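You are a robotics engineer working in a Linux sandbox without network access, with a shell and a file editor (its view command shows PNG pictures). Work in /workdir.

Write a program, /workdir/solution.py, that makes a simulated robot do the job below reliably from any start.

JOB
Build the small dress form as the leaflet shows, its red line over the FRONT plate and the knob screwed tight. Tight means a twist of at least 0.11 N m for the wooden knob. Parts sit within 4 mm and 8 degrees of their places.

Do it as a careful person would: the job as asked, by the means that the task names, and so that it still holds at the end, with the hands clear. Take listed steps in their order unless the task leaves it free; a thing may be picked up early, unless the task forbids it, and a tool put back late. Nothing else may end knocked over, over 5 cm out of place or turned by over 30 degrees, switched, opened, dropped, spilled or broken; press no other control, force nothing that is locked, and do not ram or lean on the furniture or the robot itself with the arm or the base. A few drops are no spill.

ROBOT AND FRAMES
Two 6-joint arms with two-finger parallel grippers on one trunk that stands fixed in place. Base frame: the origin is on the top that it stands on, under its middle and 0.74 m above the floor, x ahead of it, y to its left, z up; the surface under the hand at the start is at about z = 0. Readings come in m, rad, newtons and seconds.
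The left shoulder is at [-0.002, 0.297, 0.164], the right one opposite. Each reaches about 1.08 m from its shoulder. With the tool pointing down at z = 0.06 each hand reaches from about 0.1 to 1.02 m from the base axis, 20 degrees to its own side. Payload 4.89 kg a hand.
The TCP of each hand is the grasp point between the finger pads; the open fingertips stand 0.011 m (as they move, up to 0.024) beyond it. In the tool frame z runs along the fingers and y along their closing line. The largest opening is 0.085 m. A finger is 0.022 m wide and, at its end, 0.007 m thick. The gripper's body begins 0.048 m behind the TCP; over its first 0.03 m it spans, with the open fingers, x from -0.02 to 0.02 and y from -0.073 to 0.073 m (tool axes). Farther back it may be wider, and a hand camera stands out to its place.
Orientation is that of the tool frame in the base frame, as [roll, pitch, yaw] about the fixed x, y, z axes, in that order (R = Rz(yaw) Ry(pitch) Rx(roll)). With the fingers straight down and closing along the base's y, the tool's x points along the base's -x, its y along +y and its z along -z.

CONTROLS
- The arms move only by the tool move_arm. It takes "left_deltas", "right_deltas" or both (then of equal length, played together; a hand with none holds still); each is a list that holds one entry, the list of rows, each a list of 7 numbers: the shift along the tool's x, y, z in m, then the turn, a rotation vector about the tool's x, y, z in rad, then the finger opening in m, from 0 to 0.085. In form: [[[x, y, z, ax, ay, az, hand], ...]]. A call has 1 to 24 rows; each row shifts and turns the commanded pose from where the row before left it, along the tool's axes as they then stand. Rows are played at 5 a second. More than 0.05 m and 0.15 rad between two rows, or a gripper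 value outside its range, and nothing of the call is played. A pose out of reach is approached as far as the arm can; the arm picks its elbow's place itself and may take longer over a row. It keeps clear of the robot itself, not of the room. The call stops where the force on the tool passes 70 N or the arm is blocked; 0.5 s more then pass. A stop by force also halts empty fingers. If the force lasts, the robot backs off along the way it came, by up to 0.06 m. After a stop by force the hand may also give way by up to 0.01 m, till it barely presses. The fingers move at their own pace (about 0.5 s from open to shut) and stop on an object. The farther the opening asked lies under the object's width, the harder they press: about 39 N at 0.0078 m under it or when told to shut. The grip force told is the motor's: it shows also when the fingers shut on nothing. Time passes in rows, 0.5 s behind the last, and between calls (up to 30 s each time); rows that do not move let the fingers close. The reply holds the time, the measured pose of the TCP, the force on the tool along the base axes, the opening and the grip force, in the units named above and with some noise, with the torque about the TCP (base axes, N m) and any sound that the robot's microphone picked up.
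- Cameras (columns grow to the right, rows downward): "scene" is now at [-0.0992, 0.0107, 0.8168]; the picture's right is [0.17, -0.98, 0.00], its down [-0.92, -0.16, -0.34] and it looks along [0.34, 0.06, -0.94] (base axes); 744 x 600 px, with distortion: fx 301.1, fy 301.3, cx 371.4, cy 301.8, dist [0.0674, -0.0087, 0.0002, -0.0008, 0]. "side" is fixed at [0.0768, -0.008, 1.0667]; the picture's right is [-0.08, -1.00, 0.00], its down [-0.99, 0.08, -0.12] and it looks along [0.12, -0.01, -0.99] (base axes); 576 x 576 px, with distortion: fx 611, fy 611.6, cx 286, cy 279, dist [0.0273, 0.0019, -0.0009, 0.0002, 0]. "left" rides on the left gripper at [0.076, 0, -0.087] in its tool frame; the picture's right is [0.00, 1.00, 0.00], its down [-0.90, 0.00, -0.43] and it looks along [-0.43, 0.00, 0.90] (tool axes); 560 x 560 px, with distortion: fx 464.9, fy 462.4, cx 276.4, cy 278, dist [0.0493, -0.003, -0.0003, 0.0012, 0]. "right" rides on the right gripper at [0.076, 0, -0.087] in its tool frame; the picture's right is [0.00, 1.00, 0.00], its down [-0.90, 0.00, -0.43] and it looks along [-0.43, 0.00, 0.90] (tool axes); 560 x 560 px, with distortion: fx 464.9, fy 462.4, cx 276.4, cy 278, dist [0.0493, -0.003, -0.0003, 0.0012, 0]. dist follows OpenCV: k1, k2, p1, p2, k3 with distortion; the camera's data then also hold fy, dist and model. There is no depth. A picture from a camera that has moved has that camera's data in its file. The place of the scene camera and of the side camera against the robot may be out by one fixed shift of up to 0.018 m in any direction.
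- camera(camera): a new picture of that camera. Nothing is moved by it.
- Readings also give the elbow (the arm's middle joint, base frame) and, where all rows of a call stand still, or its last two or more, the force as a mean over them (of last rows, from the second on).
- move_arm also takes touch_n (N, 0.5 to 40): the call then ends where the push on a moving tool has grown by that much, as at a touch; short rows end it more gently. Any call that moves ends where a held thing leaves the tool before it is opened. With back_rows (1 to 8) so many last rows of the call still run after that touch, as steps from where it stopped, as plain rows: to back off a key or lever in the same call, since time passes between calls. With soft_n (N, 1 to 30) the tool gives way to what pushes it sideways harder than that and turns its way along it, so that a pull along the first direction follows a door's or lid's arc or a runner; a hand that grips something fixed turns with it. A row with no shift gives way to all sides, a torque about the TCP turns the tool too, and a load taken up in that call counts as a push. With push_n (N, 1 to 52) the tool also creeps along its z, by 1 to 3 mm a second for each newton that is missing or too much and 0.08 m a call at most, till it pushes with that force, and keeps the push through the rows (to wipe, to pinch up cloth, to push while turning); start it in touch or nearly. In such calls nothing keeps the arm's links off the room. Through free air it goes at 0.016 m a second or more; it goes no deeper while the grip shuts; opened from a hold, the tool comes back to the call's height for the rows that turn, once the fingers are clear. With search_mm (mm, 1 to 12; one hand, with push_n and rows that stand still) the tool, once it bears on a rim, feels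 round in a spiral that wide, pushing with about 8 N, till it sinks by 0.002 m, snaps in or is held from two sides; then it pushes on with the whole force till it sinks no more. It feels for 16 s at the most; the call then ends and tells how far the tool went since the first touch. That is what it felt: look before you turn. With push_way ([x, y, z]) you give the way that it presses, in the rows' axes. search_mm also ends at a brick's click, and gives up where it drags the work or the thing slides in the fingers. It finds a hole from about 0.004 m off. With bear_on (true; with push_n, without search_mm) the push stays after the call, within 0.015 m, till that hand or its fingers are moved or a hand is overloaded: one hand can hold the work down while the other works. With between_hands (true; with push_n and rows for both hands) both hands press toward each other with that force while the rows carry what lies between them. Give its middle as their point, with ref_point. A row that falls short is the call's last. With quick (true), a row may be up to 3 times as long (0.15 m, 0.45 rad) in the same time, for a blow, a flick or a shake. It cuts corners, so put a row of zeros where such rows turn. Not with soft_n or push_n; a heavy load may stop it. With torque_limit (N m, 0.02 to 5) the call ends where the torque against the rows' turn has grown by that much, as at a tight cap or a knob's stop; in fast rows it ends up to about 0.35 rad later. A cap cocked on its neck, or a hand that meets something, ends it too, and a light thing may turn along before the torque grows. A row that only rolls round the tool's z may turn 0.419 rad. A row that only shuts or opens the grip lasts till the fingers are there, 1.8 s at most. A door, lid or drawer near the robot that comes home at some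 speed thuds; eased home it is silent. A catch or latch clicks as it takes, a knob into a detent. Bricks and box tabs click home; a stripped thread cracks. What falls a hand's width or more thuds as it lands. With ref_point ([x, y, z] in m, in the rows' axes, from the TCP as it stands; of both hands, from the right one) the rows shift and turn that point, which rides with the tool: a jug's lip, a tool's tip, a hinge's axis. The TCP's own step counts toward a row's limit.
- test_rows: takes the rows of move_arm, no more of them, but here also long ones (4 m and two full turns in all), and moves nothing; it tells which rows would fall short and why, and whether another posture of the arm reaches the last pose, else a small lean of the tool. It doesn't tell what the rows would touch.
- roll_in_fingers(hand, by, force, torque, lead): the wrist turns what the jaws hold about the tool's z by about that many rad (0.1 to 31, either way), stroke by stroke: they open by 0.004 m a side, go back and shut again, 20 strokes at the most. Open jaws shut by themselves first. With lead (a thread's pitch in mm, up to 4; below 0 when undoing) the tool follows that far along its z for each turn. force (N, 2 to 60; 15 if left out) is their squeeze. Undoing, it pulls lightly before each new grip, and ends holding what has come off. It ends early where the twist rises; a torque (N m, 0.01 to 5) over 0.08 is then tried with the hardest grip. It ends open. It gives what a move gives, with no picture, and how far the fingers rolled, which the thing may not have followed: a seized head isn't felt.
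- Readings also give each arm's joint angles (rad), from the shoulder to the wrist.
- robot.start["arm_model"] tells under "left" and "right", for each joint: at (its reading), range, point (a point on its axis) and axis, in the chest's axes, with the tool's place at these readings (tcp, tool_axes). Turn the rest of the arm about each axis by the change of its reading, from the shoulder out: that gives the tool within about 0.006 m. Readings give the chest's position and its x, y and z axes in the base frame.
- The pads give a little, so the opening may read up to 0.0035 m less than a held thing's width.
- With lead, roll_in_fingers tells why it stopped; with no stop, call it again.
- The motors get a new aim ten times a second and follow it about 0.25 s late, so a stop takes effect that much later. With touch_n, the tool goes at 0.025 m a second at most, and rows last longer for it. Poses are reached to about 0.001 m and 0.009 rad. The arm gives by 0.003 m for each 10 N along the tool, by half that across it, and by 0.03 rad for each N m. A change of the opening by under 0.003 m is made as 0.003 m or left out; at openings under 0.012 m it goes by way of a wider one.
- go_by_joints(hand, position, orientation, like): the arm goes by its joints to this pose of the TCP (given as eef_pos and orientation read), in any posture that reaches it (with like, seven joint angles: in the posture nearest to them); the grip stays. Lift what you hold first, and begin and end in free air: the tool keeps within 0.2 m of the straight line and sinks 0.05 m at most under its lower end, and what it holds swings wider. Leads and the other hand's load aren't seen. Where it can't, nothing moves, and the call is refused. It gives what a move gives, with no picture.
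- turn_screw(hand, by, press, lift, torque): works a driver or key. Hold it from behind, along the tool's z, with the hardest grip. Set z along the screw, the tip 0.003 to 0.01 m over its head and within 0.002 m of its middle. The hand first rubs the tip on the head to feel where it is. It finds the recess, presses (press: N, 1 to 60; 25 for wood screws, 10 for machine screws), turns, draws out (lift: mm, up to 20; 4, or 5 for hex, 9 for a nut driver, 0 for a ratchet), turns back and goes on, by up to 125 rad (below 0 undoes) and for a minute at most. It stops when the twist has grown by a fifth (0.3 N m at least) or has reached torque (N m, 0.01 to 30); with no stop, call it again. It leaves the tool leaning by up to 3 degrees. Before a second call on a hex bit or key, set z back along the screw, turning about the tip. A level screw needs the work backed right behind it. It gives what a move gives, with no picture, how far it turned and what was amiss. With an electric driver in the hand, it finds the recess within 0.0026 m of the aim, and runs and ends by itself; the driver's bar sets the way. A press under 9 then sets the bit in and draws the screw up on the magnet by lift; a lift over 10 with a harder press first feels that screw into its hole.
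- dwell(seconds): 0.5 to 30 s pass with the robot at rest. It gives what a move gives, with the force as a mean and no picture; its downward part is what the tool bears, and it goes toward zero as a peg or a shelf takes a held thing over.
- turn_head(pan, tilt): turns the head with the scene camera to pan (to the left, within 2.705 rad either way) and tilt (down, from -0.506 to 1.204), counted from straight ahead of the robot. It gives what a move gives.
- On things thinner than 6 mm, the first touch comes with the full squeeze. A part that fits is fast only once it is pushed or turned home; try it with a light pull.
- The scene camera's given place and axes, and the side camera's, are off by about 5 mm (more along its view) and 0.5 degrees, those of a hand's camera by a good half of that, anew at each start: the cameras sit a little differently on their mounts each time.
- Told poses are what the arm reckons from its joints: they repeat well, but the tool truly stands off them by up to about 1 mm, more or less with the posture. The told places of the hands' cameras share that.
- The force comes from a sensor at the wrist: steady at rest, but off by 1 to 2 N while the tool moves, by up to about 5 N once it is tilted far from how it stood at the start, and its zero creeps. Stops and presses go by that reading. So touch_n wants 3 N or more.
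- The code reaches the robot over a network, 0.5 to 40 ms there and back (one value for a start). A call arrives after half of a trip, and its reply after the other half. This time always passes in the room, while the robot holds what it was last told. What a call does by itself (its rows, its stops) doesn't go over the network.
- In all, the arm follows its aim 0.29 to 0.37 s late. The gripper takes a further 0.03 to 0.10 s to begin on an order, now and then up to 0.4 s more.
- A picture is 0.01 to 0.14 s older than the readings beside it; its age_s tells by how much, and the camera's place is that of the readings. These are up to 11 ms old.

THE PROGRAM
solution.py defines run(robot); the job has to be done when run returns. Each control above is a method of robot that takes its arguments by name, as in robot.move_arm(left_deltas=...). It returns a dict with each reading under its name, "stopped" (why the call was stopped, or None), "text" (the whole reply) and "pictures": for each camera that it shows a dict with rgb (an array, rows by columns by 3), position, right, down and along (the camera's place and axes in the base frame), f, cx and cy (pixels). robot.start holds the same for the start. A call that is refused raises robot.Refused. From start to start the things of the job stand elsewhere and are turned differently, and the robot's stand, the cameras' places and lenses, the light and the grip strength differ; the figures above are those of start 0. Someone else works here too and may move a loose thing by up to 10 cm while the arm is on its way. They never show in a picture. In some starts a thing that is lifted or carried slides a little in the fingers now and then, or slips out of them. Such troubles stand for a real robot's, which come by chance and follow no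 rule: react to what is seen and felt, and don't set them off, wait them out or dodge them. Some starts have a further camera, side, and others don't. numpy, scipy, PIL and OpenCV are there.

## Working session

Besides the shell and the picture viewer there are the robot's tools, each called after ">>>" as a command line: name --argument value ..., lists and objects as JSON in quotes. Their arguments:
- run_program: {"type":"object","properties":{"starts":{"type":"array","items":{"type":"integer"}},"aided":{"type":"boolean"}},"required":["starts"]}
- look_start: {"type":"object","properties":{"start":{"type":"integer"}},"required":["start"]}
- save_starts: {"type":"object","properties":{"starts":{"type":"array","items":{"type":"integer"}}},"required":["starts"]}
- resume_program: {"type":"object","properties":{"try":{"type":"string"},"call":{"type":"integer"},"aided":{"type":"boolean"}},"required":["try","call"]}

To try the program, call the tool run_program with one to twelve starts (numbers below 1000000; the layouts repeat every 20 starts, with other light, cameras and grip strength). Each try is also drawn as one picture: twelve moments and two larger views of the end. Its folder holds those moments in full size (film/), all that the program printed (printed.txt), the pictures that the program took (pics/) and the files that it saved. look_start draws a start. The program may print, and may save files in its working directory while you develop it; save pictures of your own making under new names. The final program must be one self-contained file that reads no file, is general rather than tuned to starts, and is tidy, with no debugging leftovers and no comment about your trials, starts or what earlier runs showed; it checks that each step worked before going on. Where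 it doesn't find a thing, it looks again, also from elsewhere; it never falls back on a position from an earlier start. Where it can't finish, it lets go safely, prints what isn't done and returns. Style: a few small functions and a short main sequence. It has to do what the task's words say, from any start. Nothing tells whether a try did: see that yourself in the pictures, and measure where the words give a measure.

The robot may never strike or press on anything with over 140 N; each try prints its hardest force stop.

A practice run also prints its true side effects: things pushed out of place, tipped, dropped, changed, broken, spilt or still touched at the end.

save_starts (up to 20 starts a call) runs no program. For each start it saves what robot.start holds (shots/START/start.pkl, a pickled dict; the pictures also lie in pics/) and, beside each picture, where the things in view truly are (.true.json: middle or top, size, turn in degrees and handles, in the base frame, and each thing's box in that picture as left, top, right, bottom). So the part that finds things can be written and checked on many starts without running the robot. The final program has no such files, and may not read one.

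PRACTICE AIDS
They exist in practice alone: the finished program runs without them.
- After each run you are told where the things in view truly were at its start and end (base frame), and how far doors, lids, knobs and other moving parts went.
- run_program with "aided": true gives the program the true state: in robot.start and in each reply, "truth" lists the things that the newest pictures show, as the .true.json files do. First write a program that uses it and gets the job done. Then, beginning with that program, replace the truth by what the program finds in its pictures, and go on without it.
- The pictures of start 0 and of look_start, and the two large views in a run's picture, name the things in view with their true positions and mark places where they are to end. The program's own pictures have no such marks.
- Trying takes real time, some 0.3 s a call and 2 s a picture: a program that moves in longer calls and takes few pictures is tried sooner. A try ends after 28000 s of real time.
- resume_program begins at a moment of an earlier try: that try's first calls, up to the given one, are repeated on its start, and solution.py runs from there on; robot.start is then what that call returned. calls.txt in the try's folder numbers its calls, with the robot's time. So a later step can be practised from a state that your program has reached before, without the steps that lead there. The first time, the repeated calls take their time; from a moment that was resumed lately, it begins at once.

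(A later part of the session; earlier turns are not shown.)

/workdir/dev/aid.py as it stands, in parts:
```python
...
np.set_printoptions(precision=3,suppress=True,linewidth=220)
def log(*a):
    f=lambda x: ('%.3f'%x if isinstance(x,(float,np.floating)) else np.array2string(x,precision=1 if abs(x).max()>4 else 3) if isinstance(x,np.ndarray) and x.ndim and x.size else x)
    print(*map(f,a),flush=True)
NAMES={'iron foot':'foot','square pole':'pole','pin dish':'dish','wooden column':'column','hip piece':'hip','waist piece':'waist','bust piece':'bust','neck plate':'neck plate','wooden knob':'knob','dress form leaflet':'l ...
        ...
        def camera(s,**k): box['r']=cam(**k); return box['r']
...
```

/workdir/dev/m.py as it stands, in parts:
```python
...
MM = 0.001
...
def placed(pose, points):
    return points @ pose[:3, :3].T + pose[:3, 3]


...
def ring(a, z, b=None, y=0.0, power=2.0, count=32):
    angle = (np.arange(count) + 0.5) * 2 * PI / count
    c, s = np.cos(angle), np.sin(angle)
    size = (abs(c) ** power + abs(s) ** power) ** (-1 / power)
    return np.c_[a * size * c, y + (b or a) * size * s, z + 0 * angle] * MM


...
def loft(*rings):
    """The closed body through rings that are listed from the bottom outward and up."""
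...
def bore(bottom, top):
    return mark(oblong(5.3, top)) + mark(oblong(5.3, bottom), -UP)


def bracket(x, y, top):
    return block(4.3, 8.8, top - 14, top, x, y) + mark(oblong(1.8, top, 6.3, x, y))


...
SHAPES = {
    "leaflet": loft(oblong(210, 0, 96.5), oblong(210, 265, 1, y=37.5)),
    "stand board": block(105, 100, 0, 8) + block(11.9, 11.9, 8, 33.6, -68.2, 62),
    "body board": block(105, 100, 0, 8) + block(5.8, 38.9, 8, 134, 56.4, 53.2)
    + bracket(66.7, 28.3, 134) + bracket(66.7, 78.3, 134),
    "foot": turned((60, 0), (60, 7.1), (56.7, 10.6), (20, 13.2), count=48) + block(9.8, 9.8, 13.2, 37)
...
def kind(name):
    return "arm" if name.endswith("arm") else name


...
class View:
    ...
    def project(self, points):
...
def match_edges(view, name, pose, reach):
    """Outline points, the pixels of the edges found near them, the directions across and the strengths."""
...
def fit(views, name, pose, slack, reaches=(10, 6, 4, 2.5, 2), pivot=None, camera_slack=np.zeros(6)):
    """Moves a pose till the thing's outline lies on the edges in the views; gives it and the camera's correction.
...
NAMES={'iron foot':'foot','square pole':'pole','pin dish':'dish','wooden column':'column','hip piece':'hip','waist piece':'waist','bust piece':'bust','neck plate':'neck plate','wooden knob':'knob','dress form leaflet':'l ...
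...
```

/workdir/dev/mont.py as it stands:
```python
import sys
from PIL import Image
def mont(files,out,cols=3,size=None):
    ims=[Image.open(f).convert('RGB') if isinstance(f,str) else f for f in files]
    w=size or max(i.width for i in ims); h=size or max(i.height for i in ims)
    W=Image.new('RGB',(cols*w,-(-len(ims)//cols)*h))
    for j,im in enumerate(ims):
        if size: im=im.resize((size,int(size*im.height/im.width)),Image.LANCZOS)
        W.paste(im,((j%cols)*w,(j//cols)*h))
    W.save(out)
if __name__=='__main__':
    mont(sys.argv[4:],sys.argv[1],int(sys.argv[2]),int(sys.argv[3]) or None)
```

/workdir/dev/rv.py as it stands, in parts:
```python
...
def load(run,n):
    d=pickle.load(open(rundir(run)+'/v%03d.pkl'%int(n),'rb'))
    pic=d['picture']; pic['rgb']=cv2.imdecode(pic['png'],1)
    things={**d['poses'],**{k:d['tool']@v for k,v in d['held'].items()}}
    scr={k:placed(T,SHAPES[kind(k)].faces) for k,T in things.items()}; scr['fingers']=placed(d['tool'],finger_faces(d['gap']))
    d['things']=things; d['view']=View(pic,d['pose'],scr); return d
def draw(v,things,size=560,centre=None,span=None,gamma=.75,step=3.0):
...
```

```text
gap 0.0207 40.8 [ 0.4 -2.7 -0.1]
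lifted 0.0207 1.200
travel left [ 0.886 -0.305  1.916  1.621  1.566  1.841] [0.008 0.001] 4
snap 63 756.100
in hand second arm [ 0.6  1.4 -0.6 -5.3 -8.4 -5.5] 0.826
snap 64 758.000
in hand second arm [ 1.2  0.  -1.2 -1.4 18.6 -2.1] 0.761
refit bust [-0.1  0.3  0.3  2.3 -1.5  4.1] 0.739
try 0 0 [-0.4  0.4 22.1]
  -> False [0.085 0.064 2.397] [ 0.6 -1.6 -0.1]
down [0.09  0.056 2.398] [ 0.4 -1.2 -0.5]
stop stopped in row 9 (left hand): the force on the tool changed by as much as was asked; the commanded pose now li [-0.2 -0.3  0.8]
seat True [ 0.431 -0.168 -1.301] [-0.2 -0.3  0.8]
snap 65 769.700
refit second arm [ 0.276 -0.149 -0.052  2.502  0.272  1.36 ] 0.613
travel left [ 1.4  -0.4   0.9   0.5   1.57  0.  ] [0.027 0.048] 3
ALL DONE

start 7: the program ran to its end; ended at 786 s after 288 calls; force stops 0; side effects: form arm is still touched; picture: runs/012_start7/film.png
truly, at the start (base frame, m): iron foot middle [0.169, 0.014, 0.019], turned -76.0 degrees; square pole middle [0.181, 0.293, 0.131], turned -90.0 degrees; pin dish middle [0.164, 0.19, 0.021], turned -90.0 degrees; wooden column middle [0.069, 0.293, 0.029], turned -90.0 degrees; hip piece middle [0.053, -0.177, 0.033], turned -76.0 degrees; waist piece middle [0.077, -0.278, 0.022], turned -76.0 degrees; bust piece middle [0.146, -0.158, 0.046], turned -76.0 degrees; neck plate middle [0.064, 0.225, 0.013], turned -90.0 degrees; arm middle [0.161, -0.282, 0.083], turned -76.0 degrees; arm middle [0.209, -0.27, 0.083], turned -76.0 degrees; wooden knob middle [0.064, 0.159, 0.022], turned -90.0 degrees; dress form leaflet middle [0.365, 0.01, 0.133], turned -92.0 degrees; body parts board middle [0.115, -0.215, 0.067], turned -76.0 degrees
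truly, at the end (base frame, m): iron foot middle [0.169, 0.014, 0.019], turned -76.0 degrees; square pole middle [0.168, 0.014, 0.135], turned 11.0 degrees; pin dish middle [0.169, 0.014, 0.044], turned -166.0 degrees; wooden column middle [0.168, 0.014, 0.063], turned -78.0 degrees; hip piece middle [0.168, 0.015, 0.109], turned 12.0 degrees; waist piece middle [0.168, 0.013, 0.148], turned 11.0 degrees; bust piece middle [0.169, 0.01, 0.2], turned 11.0 degrees; neck plate middle [0.168, 0.013, 0.243], turned 101.0 degrees; arm middle [0.161, -0.282, 0.083], turned -76.0 degrees; arm middle [0.223, 0.028, 0.176], turned 29.0 degrees; wooden knob middle [0.168, 0.013, 0.262], turned 76.0 degrees; dress form leaflet middle [0.365, 0.01, 0.133], turned -92.0 degrees; stand parts board middle [0.119, 0.226, 0.017], turned -90.0 degrees; body parts board middle [0.115, -0.215, 0.067], turned -76.0 degrees
el left [ 0.851 -0.208  1.839  1.634  1.574 -2.041] [0.008 0.001] 4
snap 58 751.400
in hand first arm [ -0.9   0.8   2.1   1.8 -10.2  -1. ] 0.657
snap 59 753.400
in hand first arm [-0.306 -0.276  0.375  1.445 -1.707  1.794] 0.714
refit bust [ 0.1  0.6 -0.5 -4.   4.8 -0.5] 0.599
try 0 0 [-0.5 -0.1 21.5]
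stop stopped in row 11 (left hand): the force on the tool changed by as much as was asked; the commanded pose now l [0.8 0.4 1.2]
  -> True [ 0.2 -0.5 16.3] [0.8 0.4 1.2]
try 1 0 [ 0.4  0.1 21.8]
stop stopped in row 10 (left hand): the force on the tool changed by as much as was asked; the commanded pose now l [-0.2  0.2  1.2]
  -> True [ 1.  -0.1 16.8] [-0.2  0.2  1.2]
try -1 0 [-1.9  0.6 21. ]
stop stopped in row 10 (left hand): the force on the tool changed by as much as was asked; the commanded pose now l [ 0.5 -0.2  0.6]
  -> True [-0.1  0.1 16.6] [ 0.5 -0.2  0.6]
try 0 1 [-0.8  1.4 21.4]
stop stopped in row 10 (left hand): the force on the tool changed by as much as was asked; the commanded pose now l [ 0.5 -0.5  1.6]
  -> True [-0.3  0.9 17. ] [ 0.5 -0.5  1.6]
try 0 -1 [-0.  -1.3 20.7]
stop stopped in row 10 (left hand): the force on the tool changed by as much as was asked; the commanded pose now l [0.4 0.3 1. ]
  -> True [ 0.1 -1.4 16.7] [0.4 0.3 1. ]
try 1 1 [ 0.3  1.8 21.3]
stop stopped in row 10 (left hand): the force on the tool changed by as much as was asked; the commanded pose now l [ 0.8 -0.5  0.8]
  -> True [ 1.3  1.1 16.7] [ 0.8 -0.5  0.8]
try -1 -1 [-2.  -0.5 21.5]
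stop stopped in row 11 (left hand): the force on the tool changed by as much as was asked; the commanded pose now l [0.2 0.1 1.2]
  -> True [-0.5 -0.8 16.7] [0.2 0.1 1.2]
try 1 -1 [ 0.5 -0.3 21. ]
stop stopped in row 10 (left hand): the force on the tool changed by as much as was asked; the commanded pose now l [0.6 0.  1.1]
  -> True [ 1.1 -1.4 16.8] [0.6 0.  1.1]
try -1 1 [-2.1  2.  20.5]
stop stopped in row 10 (left hand): the force on the tool changed by as much as was asked; the commanded pose now l [ 0.4 -0.2  1.1]
  -> True [-0.4  0.8 16.7] [ 0.4 -0.2  1.1]
Traceback (most recent call last):
  File "solution.py", line 897, in run
    try: _run(robot); log('ALL DONE')
         ~~~~^^^^^^^
  File "solution.py", line 843, in run
    (put_on if final else set_down)(rig, name, end)
    ~~~~~~~~~~~~~~~~~~~~~~~~~~~~~~~^^^^^^^^^^^^^^^^
  File "solution.py", line 816, in put_on
    raise Mishap("it would not go on")
<run_path>.Mishap: it would not go on
MISHAP it would not go on

start 8: the program ran to its end; ended at 124 s after 58 calls; force stops 0; side effects: none; picture: runs/012_start8/film.png
truly, at the start (base frame, m): iron foot middle [0.146, -0.027, 0.019], turned -79.0 degrees; square pole middle [0.179, 0.298, 0.131], turned -94.0 degrees; pin dish middle [0.154, 0.196, 0.021], turned -94.0 degrees; wooden column middle [0.067, 0.306, 0.029], turned -94.0 degrees; hip piece middle [0.106, -0.187, 0.033], turned -97.0 degrees; waist piece middle [0.092, -0.29, 0.022], turned -99.0 degrees; bust piece middle [0.199, -0.202, 0.046], turned -97.0 degrees; neck plate middle [0.057, 0.238, 0.013], turned -94.0 degrees; arm middle [0.17, -0.324, 0.083], turned -97.0 degrees; arm middle [0.22, -0.329, 0.083], turned -97.0 degrees; wooden knob middle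 [0.052, 0.173, 0.022], turned -94.0 degrees; dress form leaflet middle [0.396, -0.032, 0.133], turned -103.0 degrees; body parts board middle [0.15, -0.245, 0.067], turned -97.0 degrees
truly, at the end (base frame, m): iron foot middle [0.146, -0.027, 0.019], turned -79.0 degrees; square pole middle [0.146, -0.026, 0.135], turned -79.0 degrees; pin dish middle [0.174, 0.208, 0.023], turned -105.0 degrees; wooden column middle [0.067, 0.306, 0.029], turned -94.0 degrees; hip piece middle [0.106, -0.187, 0.033], turned -97.0 degrees; waist piece middle [0.092, -0.29, 0.022], turned -99.0 degrees; bust piece middle [0.199, -0.202, 0.046], turned -97.0 degrees; neck plate middle [0.057, 0.238, 0.013], turned -94.0 degrees; arm middle [0.17, -0.324, 0.083], turned -97.0 degrees; arm middle [0.22, -0.329, 0.083], turned -97.0 degrees; wooden knob middle [0.052, 0.173, 0.022], turned -94.0 degrees; stand parts board middle [0.112, 0.235, 0.017], turned -94.0 degrees; dress form leaflet middle [0.396, -0.032, 0.133], turned -103.0 degrees

calibrate left 4 [ 0.3  4.5 -3.9 -4.3  4.7 -5.2] [  146.8   -28.3     0.5     0.      0.  -1389.9]
travel left [ 1.4  -0.4   0.9   0.5   1.57  0.  ] [0.039 0.048] 3
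travel right [0.935 0.187 2.021 1.818 1.479 0.218] [0.048 0.048] 4
snap 5 49.400
travel right [ 0.911 -0.09   2.362  2.279  1.421 -1.532] [0.047 0.039] 3
snap 6 54.900
travel right [ 1.099 -0.055  2.345  2.335  1.66  -2.045] [0.04  0.028] 2
snap 7 57.200
travel right [ 0.923 -0.049  2.309  2.214  1.482  1.096] [0.029 0.048] 3
snap 8 64.700
calibrate right 4 [ 1.9  0.1 -7.9  0.8 -1.   6.5] [  147.4   -26.5     0.5     0.      0.  -1380.4]
===== pole 64.700
travel right [1.057 0.31  1.39  1.934 1.195 2.149] [0.048 0.048] 2
snap 9 68.300
refit pole [-0.3  0.5 -0.  -0.1 -0.2 -4.5] 0.747
plan pole [4 2] [16 20] 13
travel right [ 0.998  0.703  1.08   1.46   1.043 -2.158] [0.048 0.016] 3
snap 10 79.200
refit pole [-0.02   0.296 -0.    -0.038  0.926 -0.033] 0.945
gap 0.0099 43.2 [ 0.9 -0.3  0.9]
lifted 0.0099 0.300
travel right [ 0.784 -0.012  1.829  1.294  1.244 -2.638] [0.019 0.048] 2
snap 11 91.000
in hand pole [-0.8  0.1  0.5  1.3  4.5  1.8] 0.950
snap 12 92.900
in hand pole [ 0.3 -0.6 -0.2 -5.  -1.8 -0.8] 0.954
refit foot [ 0.1  0.1 -0.1  0.8  1.4  6.1] 0.942
try 0 0 [ 0.1  0.7 28. ]
  -> False [-0.1 -0.4  6.8] [ 1.1 -0.4 -0.5]
down [-0.2   -0.667  2.466] [ 0.7 -0.8 -0.4]
stop stopped in row 8 (right hand): the force on the tool changed by as much as was asked; the commanded pose now l [ 0.6 -0.2  1.9]
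seat True [-0.035 -0.011 -1.089] [ 0.6 -0.2  1.9]
snap 13 105.600
refit pole [  0.2   0.3   0.   -1.5 -10.5  -0.1] 0.948
===== dish 105.600
travel right [ 1.3    0.426  1.731  2.211  1.763 -1.847] [0.041 0.042] 2
snap 14 110.000
refit dish [-1.027  1.16   0.012 -0.029  0.087  0.369] 0.875
plan dish [35 11] [32 56] 22
travel right [ 1.034  0.741  1.238  1.417  1.235 -2.66 ] [0.042 0.039] 2
snap 15 115.800
refit dish [ 0.417 -0.634  0.056 -0.264 -0.062 -0.214] 0.830
gap 0.058 43.7 [ 0.7 -0.5  1.2]
stop stopped in row 11 (right hand): the held thing left the tool; the commanded pose is now the measured one [ 0.2 -0.4  0.4]
Traceback (most recent call last):
  File "solution.py", line 897, in run
    try: _run(robot); log('ALL DONE')
         ~~~~^^^^^^^
  File "solution.py", line 842, in run
    take(rig, name, hand, grip)
    ~~~~^^^^^^^^^^^^^^^^^^^^^^^
  File "solution.py", line 771, in take
    raise Mishap("it did not come free")
<run_path>.Mishap: it did not come free
MISHAP it did not come free

start 10: the program ran to its end; ended at 786 s after 297 calls; force stops 0; side effects: form arm is still touched; picture: runs/012_start10/film.png
truly, at the start (base frame, m): iron foot middle [0.168, 0.003, 0.019], turned -105.0 degrees; square pole middle [0.182, 0.291, 0.131], turned -89.0 degrees; pin dish middle [0.167, 0.188, 0.021], turned -89.0 degrees; wooden column middle [0.07, 0.289, 0.029], turned -89.0 degrees; hip piece middle [0.086, -0.154, 0.033], turned -90.0 degrees; waist piece middle [0.087, -0.258, 0.022], turned -88.0 degrees; bust piece middle [0.181, -0.156, 0.046], turned -89.0 degrees; neck plate middle [0.066, 0.221, 0.013], turned -89.0 degrees; arm middle [0.169, -0.281, 0.083], turned -88.0 degrees; arm middle [0.218, -0.279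, 0.083], turned -88.0 degrees; wooden knob middle [0.067, 0.155, 0.022], turned -89.0 degrees; dress form leaflet middle [0.403, -0.035, 0.133], turned -79.0 degrees; body parts board middle [0.137, -0.205, 0.067], turned -88.0 degrees
truly, at the end (base frame, m): iron foot middle [0.168, 0.003, 0.019], turned -105.0 degrees; square pole middle [0.168, 0.002, 0.135], turned -106.0 degrees; pin dish middle [0.168, 0.003, 0.044], turned 74.0 degrees; wooden column middle [0.168, 0.002, 0.063], turned -106.0 degrees; hip piece middle [0.169, 0.002, 0.109], turned -106.0 degrees; waist piece middle [0.168, 0.002, 0.148], turned -106.0 degrees; bust piece middle [0.165, 0.003, 0.2], turned -107.0 degrees; neck plate middle [0.168, 0.002, 0.243], turned 74.0 degrees; arm middle [0.18, 0.056, 0.176], turned 60.0 degrees; arm middle [0.154, -0.048, 0.159], turned -107.0 degrees; wooden knob middle [0.168, 0.002, 0.262], turned -45.0 degrees; dress form leaflet middle [0.403, -0.035, 0.133], turned -79.0 degrees; stand parts board middle [0.121, 0.222, 0.017], turned -89.0 degrees; body parts board middle [0.139, -0.205, 0.067], turned -88.0 degrees
1.566  2.181] [0.008 0.001] 4
snap 60 751.700
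in hand second arm [-0.202 -0.669 -0.932  3.528 -0.096  3.719] 0.659
snap 61 753.700
in hand second arm [-0.502 -0.028  0.028 -0.725 -0.508  1.394] 0.572
refit bust [ 1.181 -0.154  0.153  1.943 -1.187 -0.872] 0.721
try 0 0 [-0.5  0.  21.2]
stop stopped in row 10 (left hand): the force on the tool changed by as much as was asked; the commanded pose now l [-0.5  0.   0.9]
  -> True [ 0.1 -0.  16.8] [-0.5  0.   0.9]
try 1 0 [ 1.1  0.1 21.1]
stop stopped in row 10 (left hand): the force on the tool changed by as much as was asked; the commanded pose now l [0.  0.1 0.6]
  -> True [ 1.2 -0.  16.5] [0.  0.1 0.6]
try -1 0 [-1.2  0.3 21.4]
stop stopped in row 10 (left hand): the force on the tool changed by as much as was asked; the commanded pose now l [-0.4  0.8  1. ]
  -> True [-0.8 -0.1 16.5] [-0.4  0.8  1. ]
try 0 1 [-0.5  0.9 21.6]
stop stopped in row 9 (left hand): the force on the tool changed by as much as was asked; the commanded pose now li [-0.4  0.4  1.3]
  -> True [-1.   1.1 17. ] [-0.4  0.4  1.3]
try 0 -1 [-0.1 -1.1 20.9]
stop stopped in row 9 (left hand): the force on the tool changed by as much as was asked; the commanded pose now li [-0.5  0.1  0.9]
  -> True [-0.  -1.1 16.6] [-0.5  0.1  0.9]
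try 1 1 [ 1.3  0.9 21.3]
stop stopped in row 10 (left hand): the force on the tool changed by as much as was asked; the commanded pose now l [ 0.  -0.1  0.4]
  -> True [ 1.5  0.7 16.7] [ 0.  -0.1  0.4]
try -1 -1 [-0.9 -1.1 21.5]
stop stopped in row 11 (left hand): the force on the tool changed by as much as was asked; the commanded pose now l [-0.2  0.   1.3]
  -> True [-0.5 -1.2 16.7] [-0.2  0.   1.3]
try 1 -1 [ 0.6 -0.8 20.8]
stop stopped in row 9 (left hand): the force on the tool changed by as much as was asked; the commanded pose now li [-0.6 -0.3  0.8]
  -> True [ 0.6 -1.1 16.6] [-0.6 -0.3  0.8]
try -1 1 [-1.5  1.6 21.6]
stop stopped in row 10 (left hand): the force on the tool changed by as much as was asked; the commanded pose now l [-0.2  0.4  0.6]
  -> True [-1.3  1.5 16.6] [-0.2  0.4  0.6]
Traceback (most recent call last):
  File "solution.py", line 897, in run
    try: _run(robot); log('ALL DONE')
         ~~~~^^^^^^^
  File "solution.py", line 843, in run
    (put_on if final else set_down)(rig, name, end)
    ~~~~~~~~~~~~~~~~~~~~~~~~~~~~~~~^^^^^^^^^^^^^^^^
  File "solution.py", line 816, in put_on
    raise Mishap("it would not go on")
<run_path>.Mishap: it would not go on
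MISHAP it would not go on

start 11: the program ran to its end; ended at 250 s after 112 calls; force stops 0; side effects: form column is still touched; picture: runs/012_start11/film.png
truly, at the start (base frame, m): iron foot middle [0.138, 0.028, 0.019], turned -88.0 degrees; square pole middle [0.181, 0.293, 0.131], turned -90.0 degrees; pin dish middle [0.164, 0.19, 0.021], turned -90.0 degrees; wooden column middle [0.069, 0.293, 0.029], turned -90.0 degrees; hip piece middle [0.105, -0.16, 0.033], turned -92.0 degrees; waist piece middle [0.101, -0.265, 0.022], turned -92.0 degrees; bust piece middle [0.2, -0.167, 0.046], turned -92.0 degrees; neck plate middle [0.064, 0.225, 0.013], turned -90.0 degrees; arm middle [0.179, -0.291, 0.083], turned -92.0 degrees; arm middle [0.23, -0.292, 0.083], turned -92.0 degrees; wooden knob middle [0.064, 0.159, 0.022], turned -90.0 degrees; dress form leaflet middle [0.39, -0.013, 0.133], turned -86.0 degrees; body parts board middle [0.154, -0.214, 0.067], turned -92.0 degrees
truly, at the end (base frame, m): iron foot middle [0.138, 0.028, 0.019], turned -88.0 degrees; square pole middle [0.14, 0.03, 0.135], turned -88.0 degrees; pin dish middle [0.138, 0.028, 0.044], turned -88.0 degrees; wooden column middle [0.135, 0.032, 0.279], turned 2.0 degrees; hip piece middle [0.105, -0.16, 0.033], turned -92.0 degrees; waist piece middle [0.101, -0.265, 0.022], turned -92.0 degrees; bust piece middle [0.2, -0.167, 0.046], turned -92.0 degrees; neck plate middle [0.064, 0.225, 0.013], turned -90.0 degrees; arm middle [0.179, -0.291, 0.083], turned -92.0 degrees; arm middle [0.23, -0.292, 0.083], turned -92.0 degrees; wooden knob middle [0.064, 0.159, 0.022], turned -90.0 degrees; dress form leaflet middle [0.39, -0.013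, 0.133], turned -86.0 degrees; stand parts board middle [0.119, 0.225, 0.017], turned -90.0 degrees; body parts board middle [0.154, -0.214, 0.067], turned -92.0 degrees
2
snap 21 216.600
in hand column [ 1.6 -0.2  0.6 -6.2  2.5 -1.6] 0.830
snap 22 218.600
in hand column [ 0.067  0.248  0.152 -0.303  2.704 -0.324] 0.840
refit pole [ 0.1  0.8  0.7 -2.3  5.7 -3.7] 0.760
try 0 0 [ -0.4   0.1 221.3]
stop stopped in row 10 (left hand): the force on the tool changed by as much as was asked; the commanded pose now l [-0.6 -0.3  2.7]
  -> True [ -0.2  -0.  216.4] [-0.6 -0.3  2.7]
try 1 0 [  1.   -0.2 220.9]
stop stopped in row 9 (left hand): the force on the tool changed by as much as was asked; the commanded pose now li [-0.6 -0.6  2.8]
  -> True [  1.7  -0.4 216.5] [-0.6 -0.6  2.8]
try -1 0 [ -2.2   0.4 220.6]
stop stopped in row 9 (left hand): the force on the tool changed by as much as was asked; the commanded pose now li [-0.3 -0.5  2.8]
  -> True [ -1.4   0.2 216.4] [-0.3 -0.5  2.8]
try 0 1 [  0.1   1.4 220.6]
stop stopped in row 9 (left hand): the force on the tool changed by as much as was asked; the commanded pose now li [-0.4 -0.5  2.3]
  -> True [  0.5   1.  216.3] [-0.4 -0.5  2.3]
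try 0 -1 [ -1.   -1.  220.9]
stop stopped in row 9 (left hand): the force on the tool changed by as much as was asked; the commanded pose now li [-0.5 -0.3  2.9]
  -> True [ -0.3  -1.3 216.2] [-0.5 -0.3  2.9]
try 1 1 [  0.8   0.9 221. ]
stop stopped in row 9 (left hand): the force on the tool changed by as much as was asked; the commanded pose now li [-0.6 -0.1  2.2]
  -> True [  1.2   0.7 216.3] [-0.6 -0.1  2.2]
try -1 -1 [ -2.   -0.4 221.3]
stop stopped in row 9 (left hand): the force on the tool changed by as much as was asked; the commanded pose now li [-0.6 -0.3  2.3]
  -> True [ -0.9  -0.8 216.4] [-0.6 -0.3  2.3]
try 1 -1 [  0.1  -0.4 220.3]
stop stopped in row 9 (left hand): the force on the tool changed by as much as was asked; the commanded pose now li [-0.7 -0.9  2.7]
  -> True [  0.8  -0.6 216.4] [-0.7 -0.9  2.7]
try -1 1 [ -1.4   0.9 221.2]
stop stopped in row 9 (left hand): the force on the tool changed by as much as was asked; the commanded pose now li [-0.3 -0.2  2.6]
  -> True [ -1.6   0.6 216.5] [-0.3 -0.2  2.6]
Traceback (most recent call last):
  File "solution.py", line 897, in run
    try: _run(robot); log('ALL DONE')
         ~~~~^^^^^^^
  File "solution.py", line 843, in run
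    (put_on if final else set_down)(rig, name, end)
    ~~~~~~~~~~~~~~~~~~~~~~~~~~~~~~~^^^^^^^^^^^^^^^^
  File "solution.py", line 816, in put_on
    raise Mishap("it would not go on")
<run_path>.Mishap: it would not go on
MISHAP it would not go on

start 12: the program ran to its end; ended at 7 s after 6 calls; force stops 0; side effects: none; picture: runs/012_start12/film.png
truly, at the start (base frame, m): iron foot middle [0.162, -0.038, 0.019], turned -86.0 degrees; square pole middle [0.182, 0.291, 0.131], turned -90.0 degrees; pin dish middle [0.164, 0.188, 0.021], turned -90.0 degrees; wooden column middle [0.07, 0.292, 0.029], turned -90.0 degrees; hip piece middle [0.073, -0.176, 0.033], turned -89.0 degrees; waist piece middle [0.074, -0.28, 0.022], turned -89.0 degrees; bust piece middle [0.168, -0.178, 0.046], turned -88.0 degrees; neck plate middle [0.064, 0.224, 0.013], turned -90.0 degrees; arm middle [0.155, -0.302, 0.083], turned -88.0 degrees; arm middle [0.205, -0.301, 0.083], turned -88.0 degrees; wooden knob middle [0.064, 0.158, 0.022], turned -90.0 degrees; dress form leaflet middle [0.375, -0.037, 0.133], turned -82.0 degrees
truly, at the end (base frame, m): iron foot middle [0.162, -0.038, 0.019], turned -86.0 degrees; square pole middle [0.182, 0.291, 0.131], turned -90.0 degrees; pin dish middle [0.164, 0.188, 0.021], turned -90.0 degrees; wooden column middle [0.07, 0.292, 0.029], turned -90.0 degrees; hip piece middle [0.073, -0.176, 0.033], turned -89.0 degrees; waist piece middle [0.074, -0.28, 0.022], turned -89.0 degrees; bust piece middle [0.168, -0.178, 0.046], turned -88.0 degrees; neck plate middle [0.064, 0.224, 0.013], turned -90.0 degrees; arm middle [0.155, -0.302, 0.083], turned -88.0 degrees; arm middle [0.205, -0.301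, 0.083], turned -88.0 degrees; wooden knob middle [0.064, 0.158, 0.022], turned -90.0 degrees; dress form leaflet middle [0.375, -0.037, 0.133], turned -82.0 degrees
travel right [ 1.5  -0.08  0.32  0.24  1.57  0.  ] [-0.008  0.048] 7
Traceback (most recent call last):
  File "solution.py", line 897, in run
    try: _run(robot); log('ALL DONE')
         ~~~~^^^^^^^
  File "solution.py", line 836, in run
    survey(rig)
    ~~~~~~^^^^^
  File "solution.py", line 885, in survey
    rig.travel(PARKED[hand])
    ~~~~~~~~~~^^^^^^^^^^^^^^
  File "solution.py", line 562, in travel
    raise Mishap("the arm did not get where it was sent")
<run_path>.Mishap: the arm did not get where it was sent
MISHAP the arm did not get where it was sent

start 13: the program ran to its end; ended at 215 s after 92 calls; force stops 0; side effects: none; picture: runs/012_start13/film.png
truly, at the start (base frame, m): iron foot middle [0.151, -0.006, 0.019], turned -118.0 degrees; square pole middle [0.182, 0.303, 0.131], turned -90.0 degrees; pin dish middle [0.166, 0.2, 0.021], turned -90.0 degrees; hip piece middle [0.25, -0.274, 0.033], turned -63.0 degrees; waist piece middle [0.296, -0.367, 0.022], turned -63.0 degrees; bust piece middle [0.337, -0.234, 0.046], turned -62.0 degrees; neck plate middle [0.066, 0.234, 0.013], turned -90.0 degrees; arm middle [0.378, -0.352, 0.083], turned -63.0 degrees; arm middle [0.422, -0.33, 0.083], turned -63.0 degrees; wooden knob middle [0.066, 0.168, 0.022], turned -90.0 degrees; body parts board middle [0.318, -0.297, 0.067], turned -63.0 degrees; dress form leaflet middle [0.417, 0.046, 0.133], turned -77.0 degrees
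truly, at the end (base frame, m): iron foot middle [0.151, -0.006, 0.019], turned -118.0 degrees; square pole middle [0.154, -0.007, 0.135], turned -118.0 degrees; pin dish middle [0.152, -0.007, 0.044], turned 62.0 degrees; wooden column middle [0.055, 0.206, 0.029], turned -120.0 degrees; hip piece middle [0.25, -0.274, 0.033], turned -63.0 degrees; waist piece middle [0.296, -0.367, 0.022], turned -63.0 degrees; bust piece middle [0.337, -0.234, 0.046], turned -62.0 degrees; neck plate middle [0.065, 0.234, 0.013], turned -90.0 degrees; arm middle [0.378, -0.352, 0.083], turned -63.0 degrees; arm middle [0.422, -0.33, 0.083], turned -63.0 degrees; wooden knob middle [0.066, 0.168, 0.022], turned -90.0 degrees; stand parts board middle [0.12, 0.235, 0.017], turned -90.0 degrees; dress form leaflet middle [0.417, 0.046, 0.133], turned -77.0 degrees
 115.200
refit pole [ 0.034  0.53  -0.    -1.657  0.689 -0.026] 0.949
===== dish 115.200
travel right [ 1.398  0.54   1.579  2.037  2.003 -1.376] [0.041 0.034] 3
snap 14 121.700
refit dish [ 1.021 -0.73   0.056 -0.082  0.021  0.733] 0.914
plan dish [27  7] [56 64] 18
travel right [1.475 0.604 1.602 2.083 2.206 1.777] [0.034 0.028] 2
snap 15 131.800
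refit dish [-0.123  0.639  0.048  0.022 -0.35  -0.522] 0.856
gap 0.058 36.1 [-1.6  1.4 -0.1]
lifted 0.058 0.600
travel right [ 0.615 -0.355  1.908  1.399  0.935 -1.827] [0.028 0.042] 3
snap 16 149.500
in hand dish [-1.5 -0.2  0.5 -3.8 -5.7  3.6] 0.845
snap 17 151.400
in hand dish [-0.066 -0.35  -0.083 -0.519  0.285 -0.968] 0.846
refit pole [-0.314 -0.009 -0.634  0.804 -1.227 -3.334] 0.935
try 0 0 [ -0.5  -0.  225.7]
  -> False [  0.2   0.  204.2] [ 1.6 -0.5  1.8]
down [-1.3 -0.4  4.8] [ 1.3 -0.3  2.1]
stop stopped in row 7 (right hand): the force on the tool changed by as much as was asked; the commanded pose now l [1.  0.  3.4]
seat True [-0.858 -0.132  0.771] [1.  0.  3.4]
snap 18 174.700
refit dish [-0.823  0.104  0.618  0.209 -2.804  0.202] 0.909
===== column 174.700
travel right [1.186 0.5   1.646 2.291 1.154 1.915] [0.04  0.029] 3
snap 19 184.700
refit column [ 0.7  0.1  0.1 -0.   0.1  8.2] 0.870
plan column [ 5 12] [56 76] 25
travel right [ 1.5  -0.08  0.32  0.24  1.57  0.  ] [0.029 0.048] 4
travel left [ 0.915 -0.304  2.505  1.592  1.799  2.828] [0.048 0.03 ] 3
snap 20 204.000
refit column [-0.732 -0.029  0.093  0.051 -0.016 -0.729] 0.818
gap 0.0276 36.2 [ 0.1 -0.4  1.6]
lifted 0.0276 1.500
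travel left [ 0.685 -0.52   2.069  1.858  1.    -1.028] [0.021 0.048] 2
stop stopped in row 10 (left hand): the held thing left the tool; the commanded pose is now the measured one [-0.7 -0.4  0.3]
Traceback (most recent call last):
  File "solution.py", line 897, in run
    try: _run(robot); log('ALL DONE')
         ~~~~^^^^^^^
  File "solution.py", line 843, in run
    (put_on if final else set_down)(rig, name, end)
    ~~~~~~~~~~~~~~~~~~~~~~~~~~~~~~~^^^^^^^^^^^^^^^^
  File "solution.py", line 801, in put_on
    rig.reach(tool_at(depth + HOVER))
    ~~~~~~~~~^^^^^^^^^^^^^^^^^^^^^^^^
  File "solution.py", line 565, in reach
    self.travel(joints_for(self.hand, tool)[0])
    ~~~~~~~~~~~^^^^^^^^^^^^^^^^^^^^^^^^^^^^^^^^
  File "solution.py", line 562, in travel
    raise Mishap("the arm did not get where it was sent")
<run_path>.Mishap: the arm did not get where it was sent
MISHAP the arm did not get where it was sent
```

```bash
cd /workdir/dev; sed -i "s#    print(\*map(f,a),flush=True)#    print(*map(f,a),flush=True,file=LOG)#; s#^def log(\*a):#LOG=open('log.txt','a') if __name__!='m' else None\ndef log(*a):#" aid.py; cat > guard.py <<'E'
_run=run
def run(robot):
    import traceback
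    try: _run(robot); log('ALL DONE'); print('ALL DONE')
    except Mishap as e:
        log(traceback.format_exc()); r=robot.camera(camera='scene'); print('MISHAP',e)
E
python3 - <<'E'
import sys; sys.argv=['x']
from rv import *
ims=[]
for run,n,names,z in (('12.11',21,('column','pole'),None),('12.11',22,('column','pole'),None),('12.2',22,('column','pole'),None),('12.7',59,('first arm','bust'),None),('12.10',61,('second arm','bust'),None),('12.1',53,('first arm','bust'),None)):
    d=load(run,n); ims.append(draw(d['view'],{k:d['things'][k] for k in names},500))
mont(ims,'../pics/a.png',3)
E
```

```text
(no output)
```

View /workdir/pics/a.png

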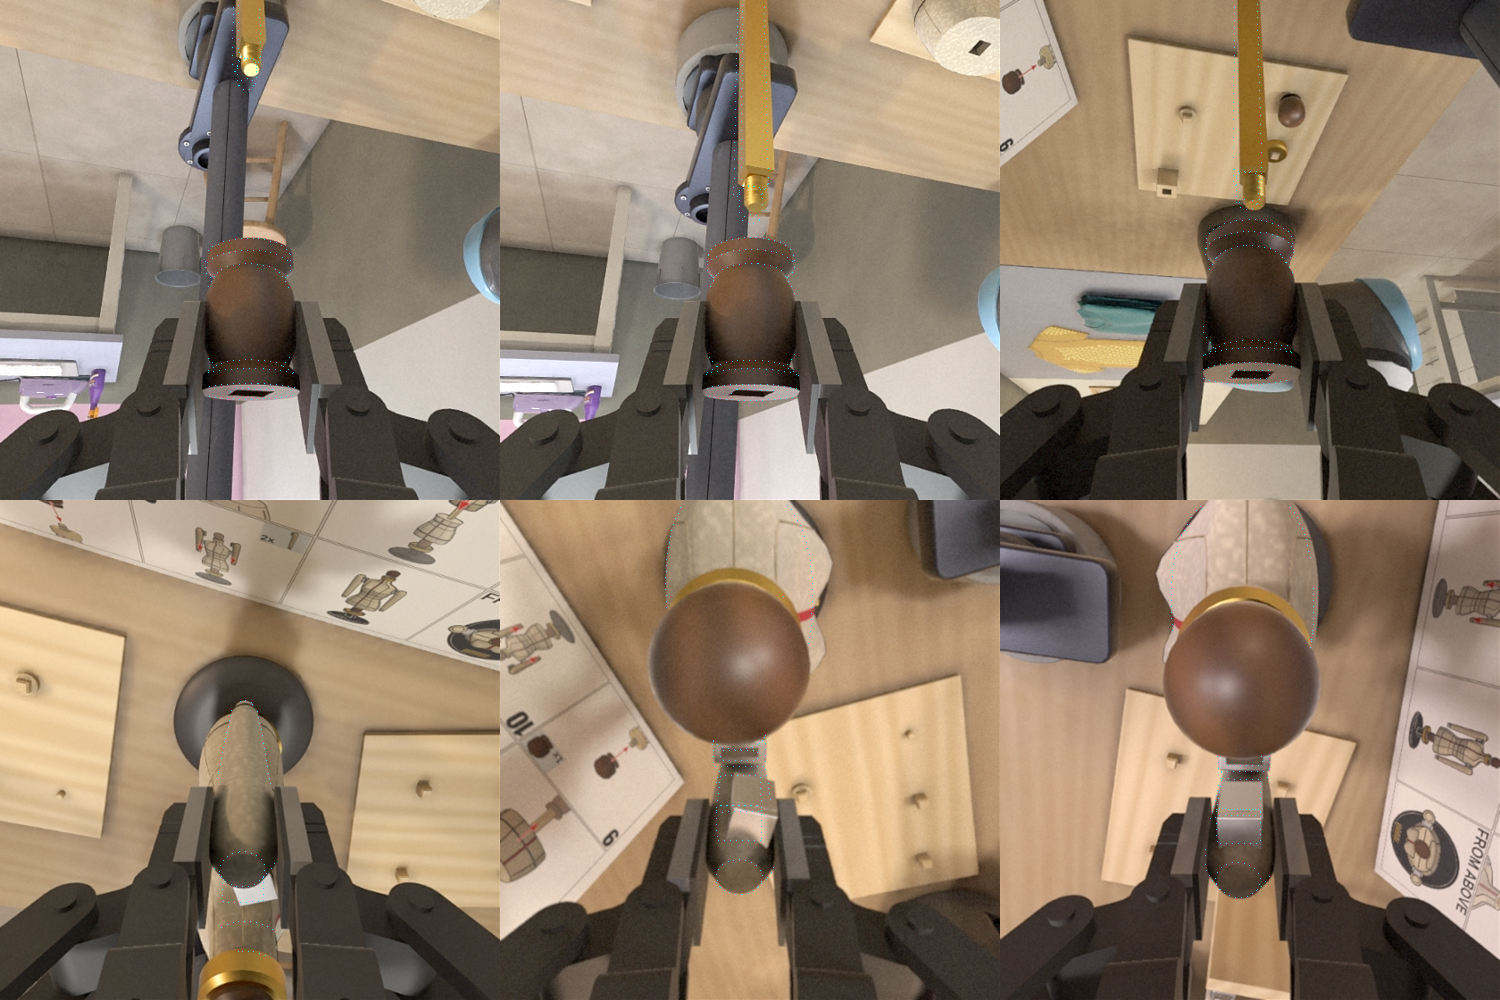

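```bash
cd /workdir/dev; cat > t9.py <<'E'
from rv import *
import os
for run in sys.argv[1:]:
  for dd in sorted(glob.glob(f'../runs/{int(run):03d}_*')):
    r=run+'.'+dd.split('start')[1]; last=None
    for f in sorted(glob.glob(dd+'/v*.pkl')):
        d=pickle.load(open(f,'rb'))
        for name,H in d['held'].items():
            if kind(name) in('pole',) : continue
            T=d['tool']@H; th=d['truth']['things'] if isinstance(d['truth'],dict) else d['truth']
            c=[t for t in th if NAMES.get(t['name'],'').split(' ')[-1]==name.split(' ')[-1]]
            if not c: continue
            t=min(c,key=lambda t:norm(np.array(t['centre'])-T[:3,3]))
            ty=np.degrees(np.arctan2(-d['tool'][0,1],d['tool'][1,1])); by=np.degrees(np.arctan2(T[1,0],T[0,0]))
            if last!=name: print(r,name[:6],'gap %.1f'%(d['gap']*1000),'bel %.0f true %.0f tilt %s'%((ty-by+45)%90-45,(ty-t['yaw']+45)%90-45,t['tilt']),sep='\t')
            last=name
E
python3 t9.py 9 12 | sort -k2,2 -s | awk -F'\t' '{printf "%s %s %s %s | ", $1,$2,$3,$4; if (NR%3==0) print ""}'
```

```text
9.9 bust gap 24.9 bel 0 true 0 tilt 1 | 12.1 bust gap 28.1 bel 0 true 0 tilt 1 | 12.10 bust gap 27.9 bel 0 true 0 tilt 0 | 
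12.4 bust gap 28.0 bel 0 true -0 tilt 0 | 12.6 bust gap 28.5 bel -0 true 0 tilt 1 | 12.7 bust gap 24.8 bel -0 true -0 tilt 0 | 
9.9 column gap 27.9 bel 0 true -1 tilt 1 | 12.1 column gap 28.1 bel 0 true 0 tilt 1 | 12.10 column gap 27.9 bel 0 true 0 tilt 1 | 
12.11 column gap 27.5 bel 15 true 15 tilt 2 | 12.2 column gap 27.6 bel 0 true 10 tilt 0 | 12.4 column gap 27.6 bel 15 true 15 tilt 1 | 
12.5 column gap 27.5 bel -0 true 10 tilt 1 | 12.6 column gap 27.8 bel 30 true 30 tilt 1 | 12.7 column gap 27.6 bel -15 true -14 tilt 1 | 
9.9 dish gap 58.1 bel 15 true 15 tilt 0 | 12.1 dish gap 58.0 bel -15 true -16 tilt 1 | 12.10 dish gap 58.0 bel -15 true -15 tilt 2 | 
12.11 dish gap 57.9 bel -45 true -44 tilt 1 | 12.13 dish gap 58.0 bel -15 true -15 tilt 0 | 12.2 dish gap 58.1 bel 30 true 30 tilt 1 | 
12.4 dish gap 58.0 bel -15 true -13 tilt 3 | 12.5 dish gap 58.0 bel 30 true 27 tilt 2 | 12.6 dish gap 58.1 bel 30 true 31 tilt 1 | 
12.7 dish gap 58.0 bel -15 true -15 tilt 0 | 9.9 first  gap 21.6 bel 0 true -0 tilt 45 | 12.1 first  gap 21.2 bel -0 true -0 tilt 2 | 
12.10 first  gap 21.3 bel -0 true -1 tilt 1 | 12.4 first  gap 20.8 bel -0 true 1 tilt 1 | 12.6 first  gap 21.1 bel 0 true 1 tilt 1 | 
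12.7 first  gap 20.4 bel 0 true -15 tilt 0 | 9.9 hip gap 53.7 bel -0 true -0 tilt 1 | 12.1 hip gap 53.6 bel -0 true -1 tilt 1 | 
12.10 hip gap 53.6 bel 0 true -1 tilt 2 | 12.4 hip gap 53.6 bel -0 true -1 tilt 0 | 12.6 hip gap 53.6 bel 0 true 0 tilt 2 | 
12.7 hip gap 53.6 bel -0 true -1 tilt 0 | 9.9 knob gap 26.8 bel -30 true -32 tilt 1 | 12.1 knob gap 27.2 bel 45 true 45 tilt 0 | 
12.10 knob gap 26.8 bel -30 true -31 tilt 1 | 12.4 knob gap 26.8 bel 30 true 30 tilt 1 | 12.6 knob gap 26.6 bel 30 true 32 tilt 1 | 
12.7 knob gap 26.8 bel -30 true -30 tilt 0 | 9.9 neck p gap 29.7 bel 15 true 15 tilt 0 | 12.1 neck p gap 29.5 bel -30 true -31 tilt 1 | 
12.10 neck p gap 29.6 bel -15 true -15 tilt 1 | 12.4 neck p gap 29.6 bel -30 true -30 tilt 1 | 12.6 neck p gap 29.6 bel 15 true 15 tilt 1 | 
12.7 neck p gap 30.0 bel 0 true -0 tilt 0 | 12.1 second gap 21.2 bel -0 true -2 tilt 1 | 12.10 second gap 20.3 bel 0 true 14 tilt 1 | 
12.4 second gap 21.2 bel 0 true 0 tilt 1 | 12.6 second gap 20.7 bel 0 true -0 tilt 1 | 9.9 waist gap 41.1 bel -0 true 0 tilt 1 | 
12.1 waist gap 41.9 bel 0 true 0 tilt 0 | 12.10 waist gap 41.6 bel -0 true -0 tilt 1 | 12.4 waist gap 41.2 bel -0 true 0 tilt 1 | 
12.6 waist gap 41.1 bel 0 true 0 tilt 4 | 12.7 waist gap 42.0 bel -0 true -1 tilt 1 | 
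```

```bash
cd /workdir/dev; python3 - <<'E'
def sub(p,*pairs):
    s=open(p).read()
    for a,b in pairs:
        assert s.count(a)==1,(p,a,s.count(a)); s=s.replace(a,b)
    open(p,'w').write(s)
E
python3 - <<'E'
import sys; sys.argv=['x']
from rv import *
c=[]
for dd in sorted(glob.glob('../runs/012_*'))+glob.glob('../runs/009_*'):
  for f in sorted(glob.glob(dd+'/v*.pkl')):
    d=pickle.load(open(f,'rb')); T=d['poses'].get('bust',d['tool']@d['held']['bust'] if 'bust' in d['held'] else None)
    if T is None: continue
    e=placed(inv(T),d['pose'][:3,3])-[0,0,.04]; p=placed(inv(d['pose'])@T,np.array([0,0,.04]))
    if norm(e)<.26 and abs(p[:2]/p[2]).max()<.42 and p[2]>0: c.append((int(dd[8:11]),int(dd.split('start')[1]),int(f[-7:-4]),round(norm(e)*1000),round(np.degrees(np.arctan2(e[1],e[0]))),round(np.degrees(np.arccos(e[2]/norm(e))))))
print(len(c)); print([x for x in c if x[5]>30][:40])
E
```

```text
94
[(12, 1, 42, 199, -121, 31), (12, 1, 43, 214, -121, 31), (12, 10, 45, 195, 164, 31), (12, 10, 46, 212, 164, 32), (12, 10, 55, 242, -1, 35), (12, 10, 56, 193, -1, 46), (12, 10, 57, 205, -1, 43), (12, 4, 45, 198, -120, 31), (12, 4, 46, 214, -120, 33), (12, 4, 55, 244, 0, 35), (12, 4, 56, 194, 0, 45), (12, 4, 57, 206, 0, 42), (12, 6, 48, 200, -166, 31), (12, 6, 49, 216, -166, 31), (12, 7, 58, 243, 0, 34), (12, 7, 59, 192, -1, 45)]
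```

```bash
cd /workdir/dev; cat > fb.py <<'E'
import sys; sys.argv=['x']
from rv import *
import m
from scipy.optimize import minimize
def shape(p):
    prof=[(32.2,21.4,0,0),(34.9,p[0],0,12),(36.5,p[1],0,20),(37.5,p[2],0,28),(38.4,p[3],0,40),(39.7,16,0.4,50),(32.9,14,1,57),(12.9,13.5,0,64),(12.5,12.5,0,76)]
    amp=[0,p[4],p[5],p[6],p[7],0,0,0,0]; rings=[]
    for (a,b,y,z),A in zip(prof,amp):
        r=ring(a,z,b,y,2.4 if a>15 else 2); r[:,1]-=A*MM*(r[:,1]<0)*np.exp(-((abs(r[:,0])/MM-p[8])/p[9])**2); rings.append(r)
    return loft(*rings)+bore(0,76)+bracket(-42.7,0,48)+bracket(42.7,0,48)
V=[]
for dd in sorted(glob.glob('../runs/012_*'))+glob.glob('../runs/009_*'):
  for f in sorted(glob.glob(dd+'/v*.pkl')):
    d=pickle.load(open(f,'rb')); T=d['poses'].get('bust',d['tool']@d['held']['bust'] if 'bust' in d['held'] else None)
    if T is None: continue
    e=placed(inv(T),d['pose'][:3,3])-[0,0,.04]; q=placed(inv(d['pose'])@T,np.array([0,0,.04]))
    if norm(e)<.3 and abs(q[:2]/q[2]).max()<.45 and q[2]>0:
        d=load(dd[8:11]+'.'+dd.split('start')[1],int(f[-7:-4])); V.append([d['view'],T])
V=V[::3]; print(len(V))
p=np.array([22.5,23,23,21,2,6,8,2,16,9.])
def cost(p,reach):
    SHAPES['bust']=shape(p); c=n=0
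    for v,T in V:
        P,pix,ac,st=match_edges(v,'bust',T,reach)
        if len(P):
            e=((v.project(placed(T,P))-pix)*ac).sum(1); c+=(st*np.exp(-(e/(reach*.5))**2)).sum()/(len(P)+10)
    return -c/len(V)
for reach,step in((8,1.5),(5,1),(3,.5)):
    SHAPES['bust']=shape(p)
    for x in V: x[1]=fit([x[0]],'bust',x[1],np.array([2e-3]*3+[.01,.01,.02]))[0]
    best=cost(p,reach)
    for _ in range(2):
      for i in range(len(p)):
        for s in(1,-1):
            while True:
                q=p.copy(); q[i]+=s*step; c=cost(q,reach)
                if c<best: best,p=c,q
                else: break
    print(reach,best,p,flush=True)
SHAPES['bust']=shape(p)
mont([draw(v,{'bust':T},420,placed(T,np.array([0,0,.04])),.11) for v,T in V[::len(V)//8][:8]],'../pics/a.png',4)
E
time python3 fb.py
```

```text
34
8 -0.7844957539131046 [19.5 24.5 23.  21.   3.5  9.   8.   2.  14.5  9. ]
5 -0.736799832705502 [19.5 24.5 23.  21.   3.5  9.   8.   2.  14.5  9. ]
3 -0.6514298678550863 [21.  24.5 23.  21.   4.   9.   7.5  2.  15.   9. ]
real	0m56.461s
user	1m47.624s
sys	0m0.670s
```

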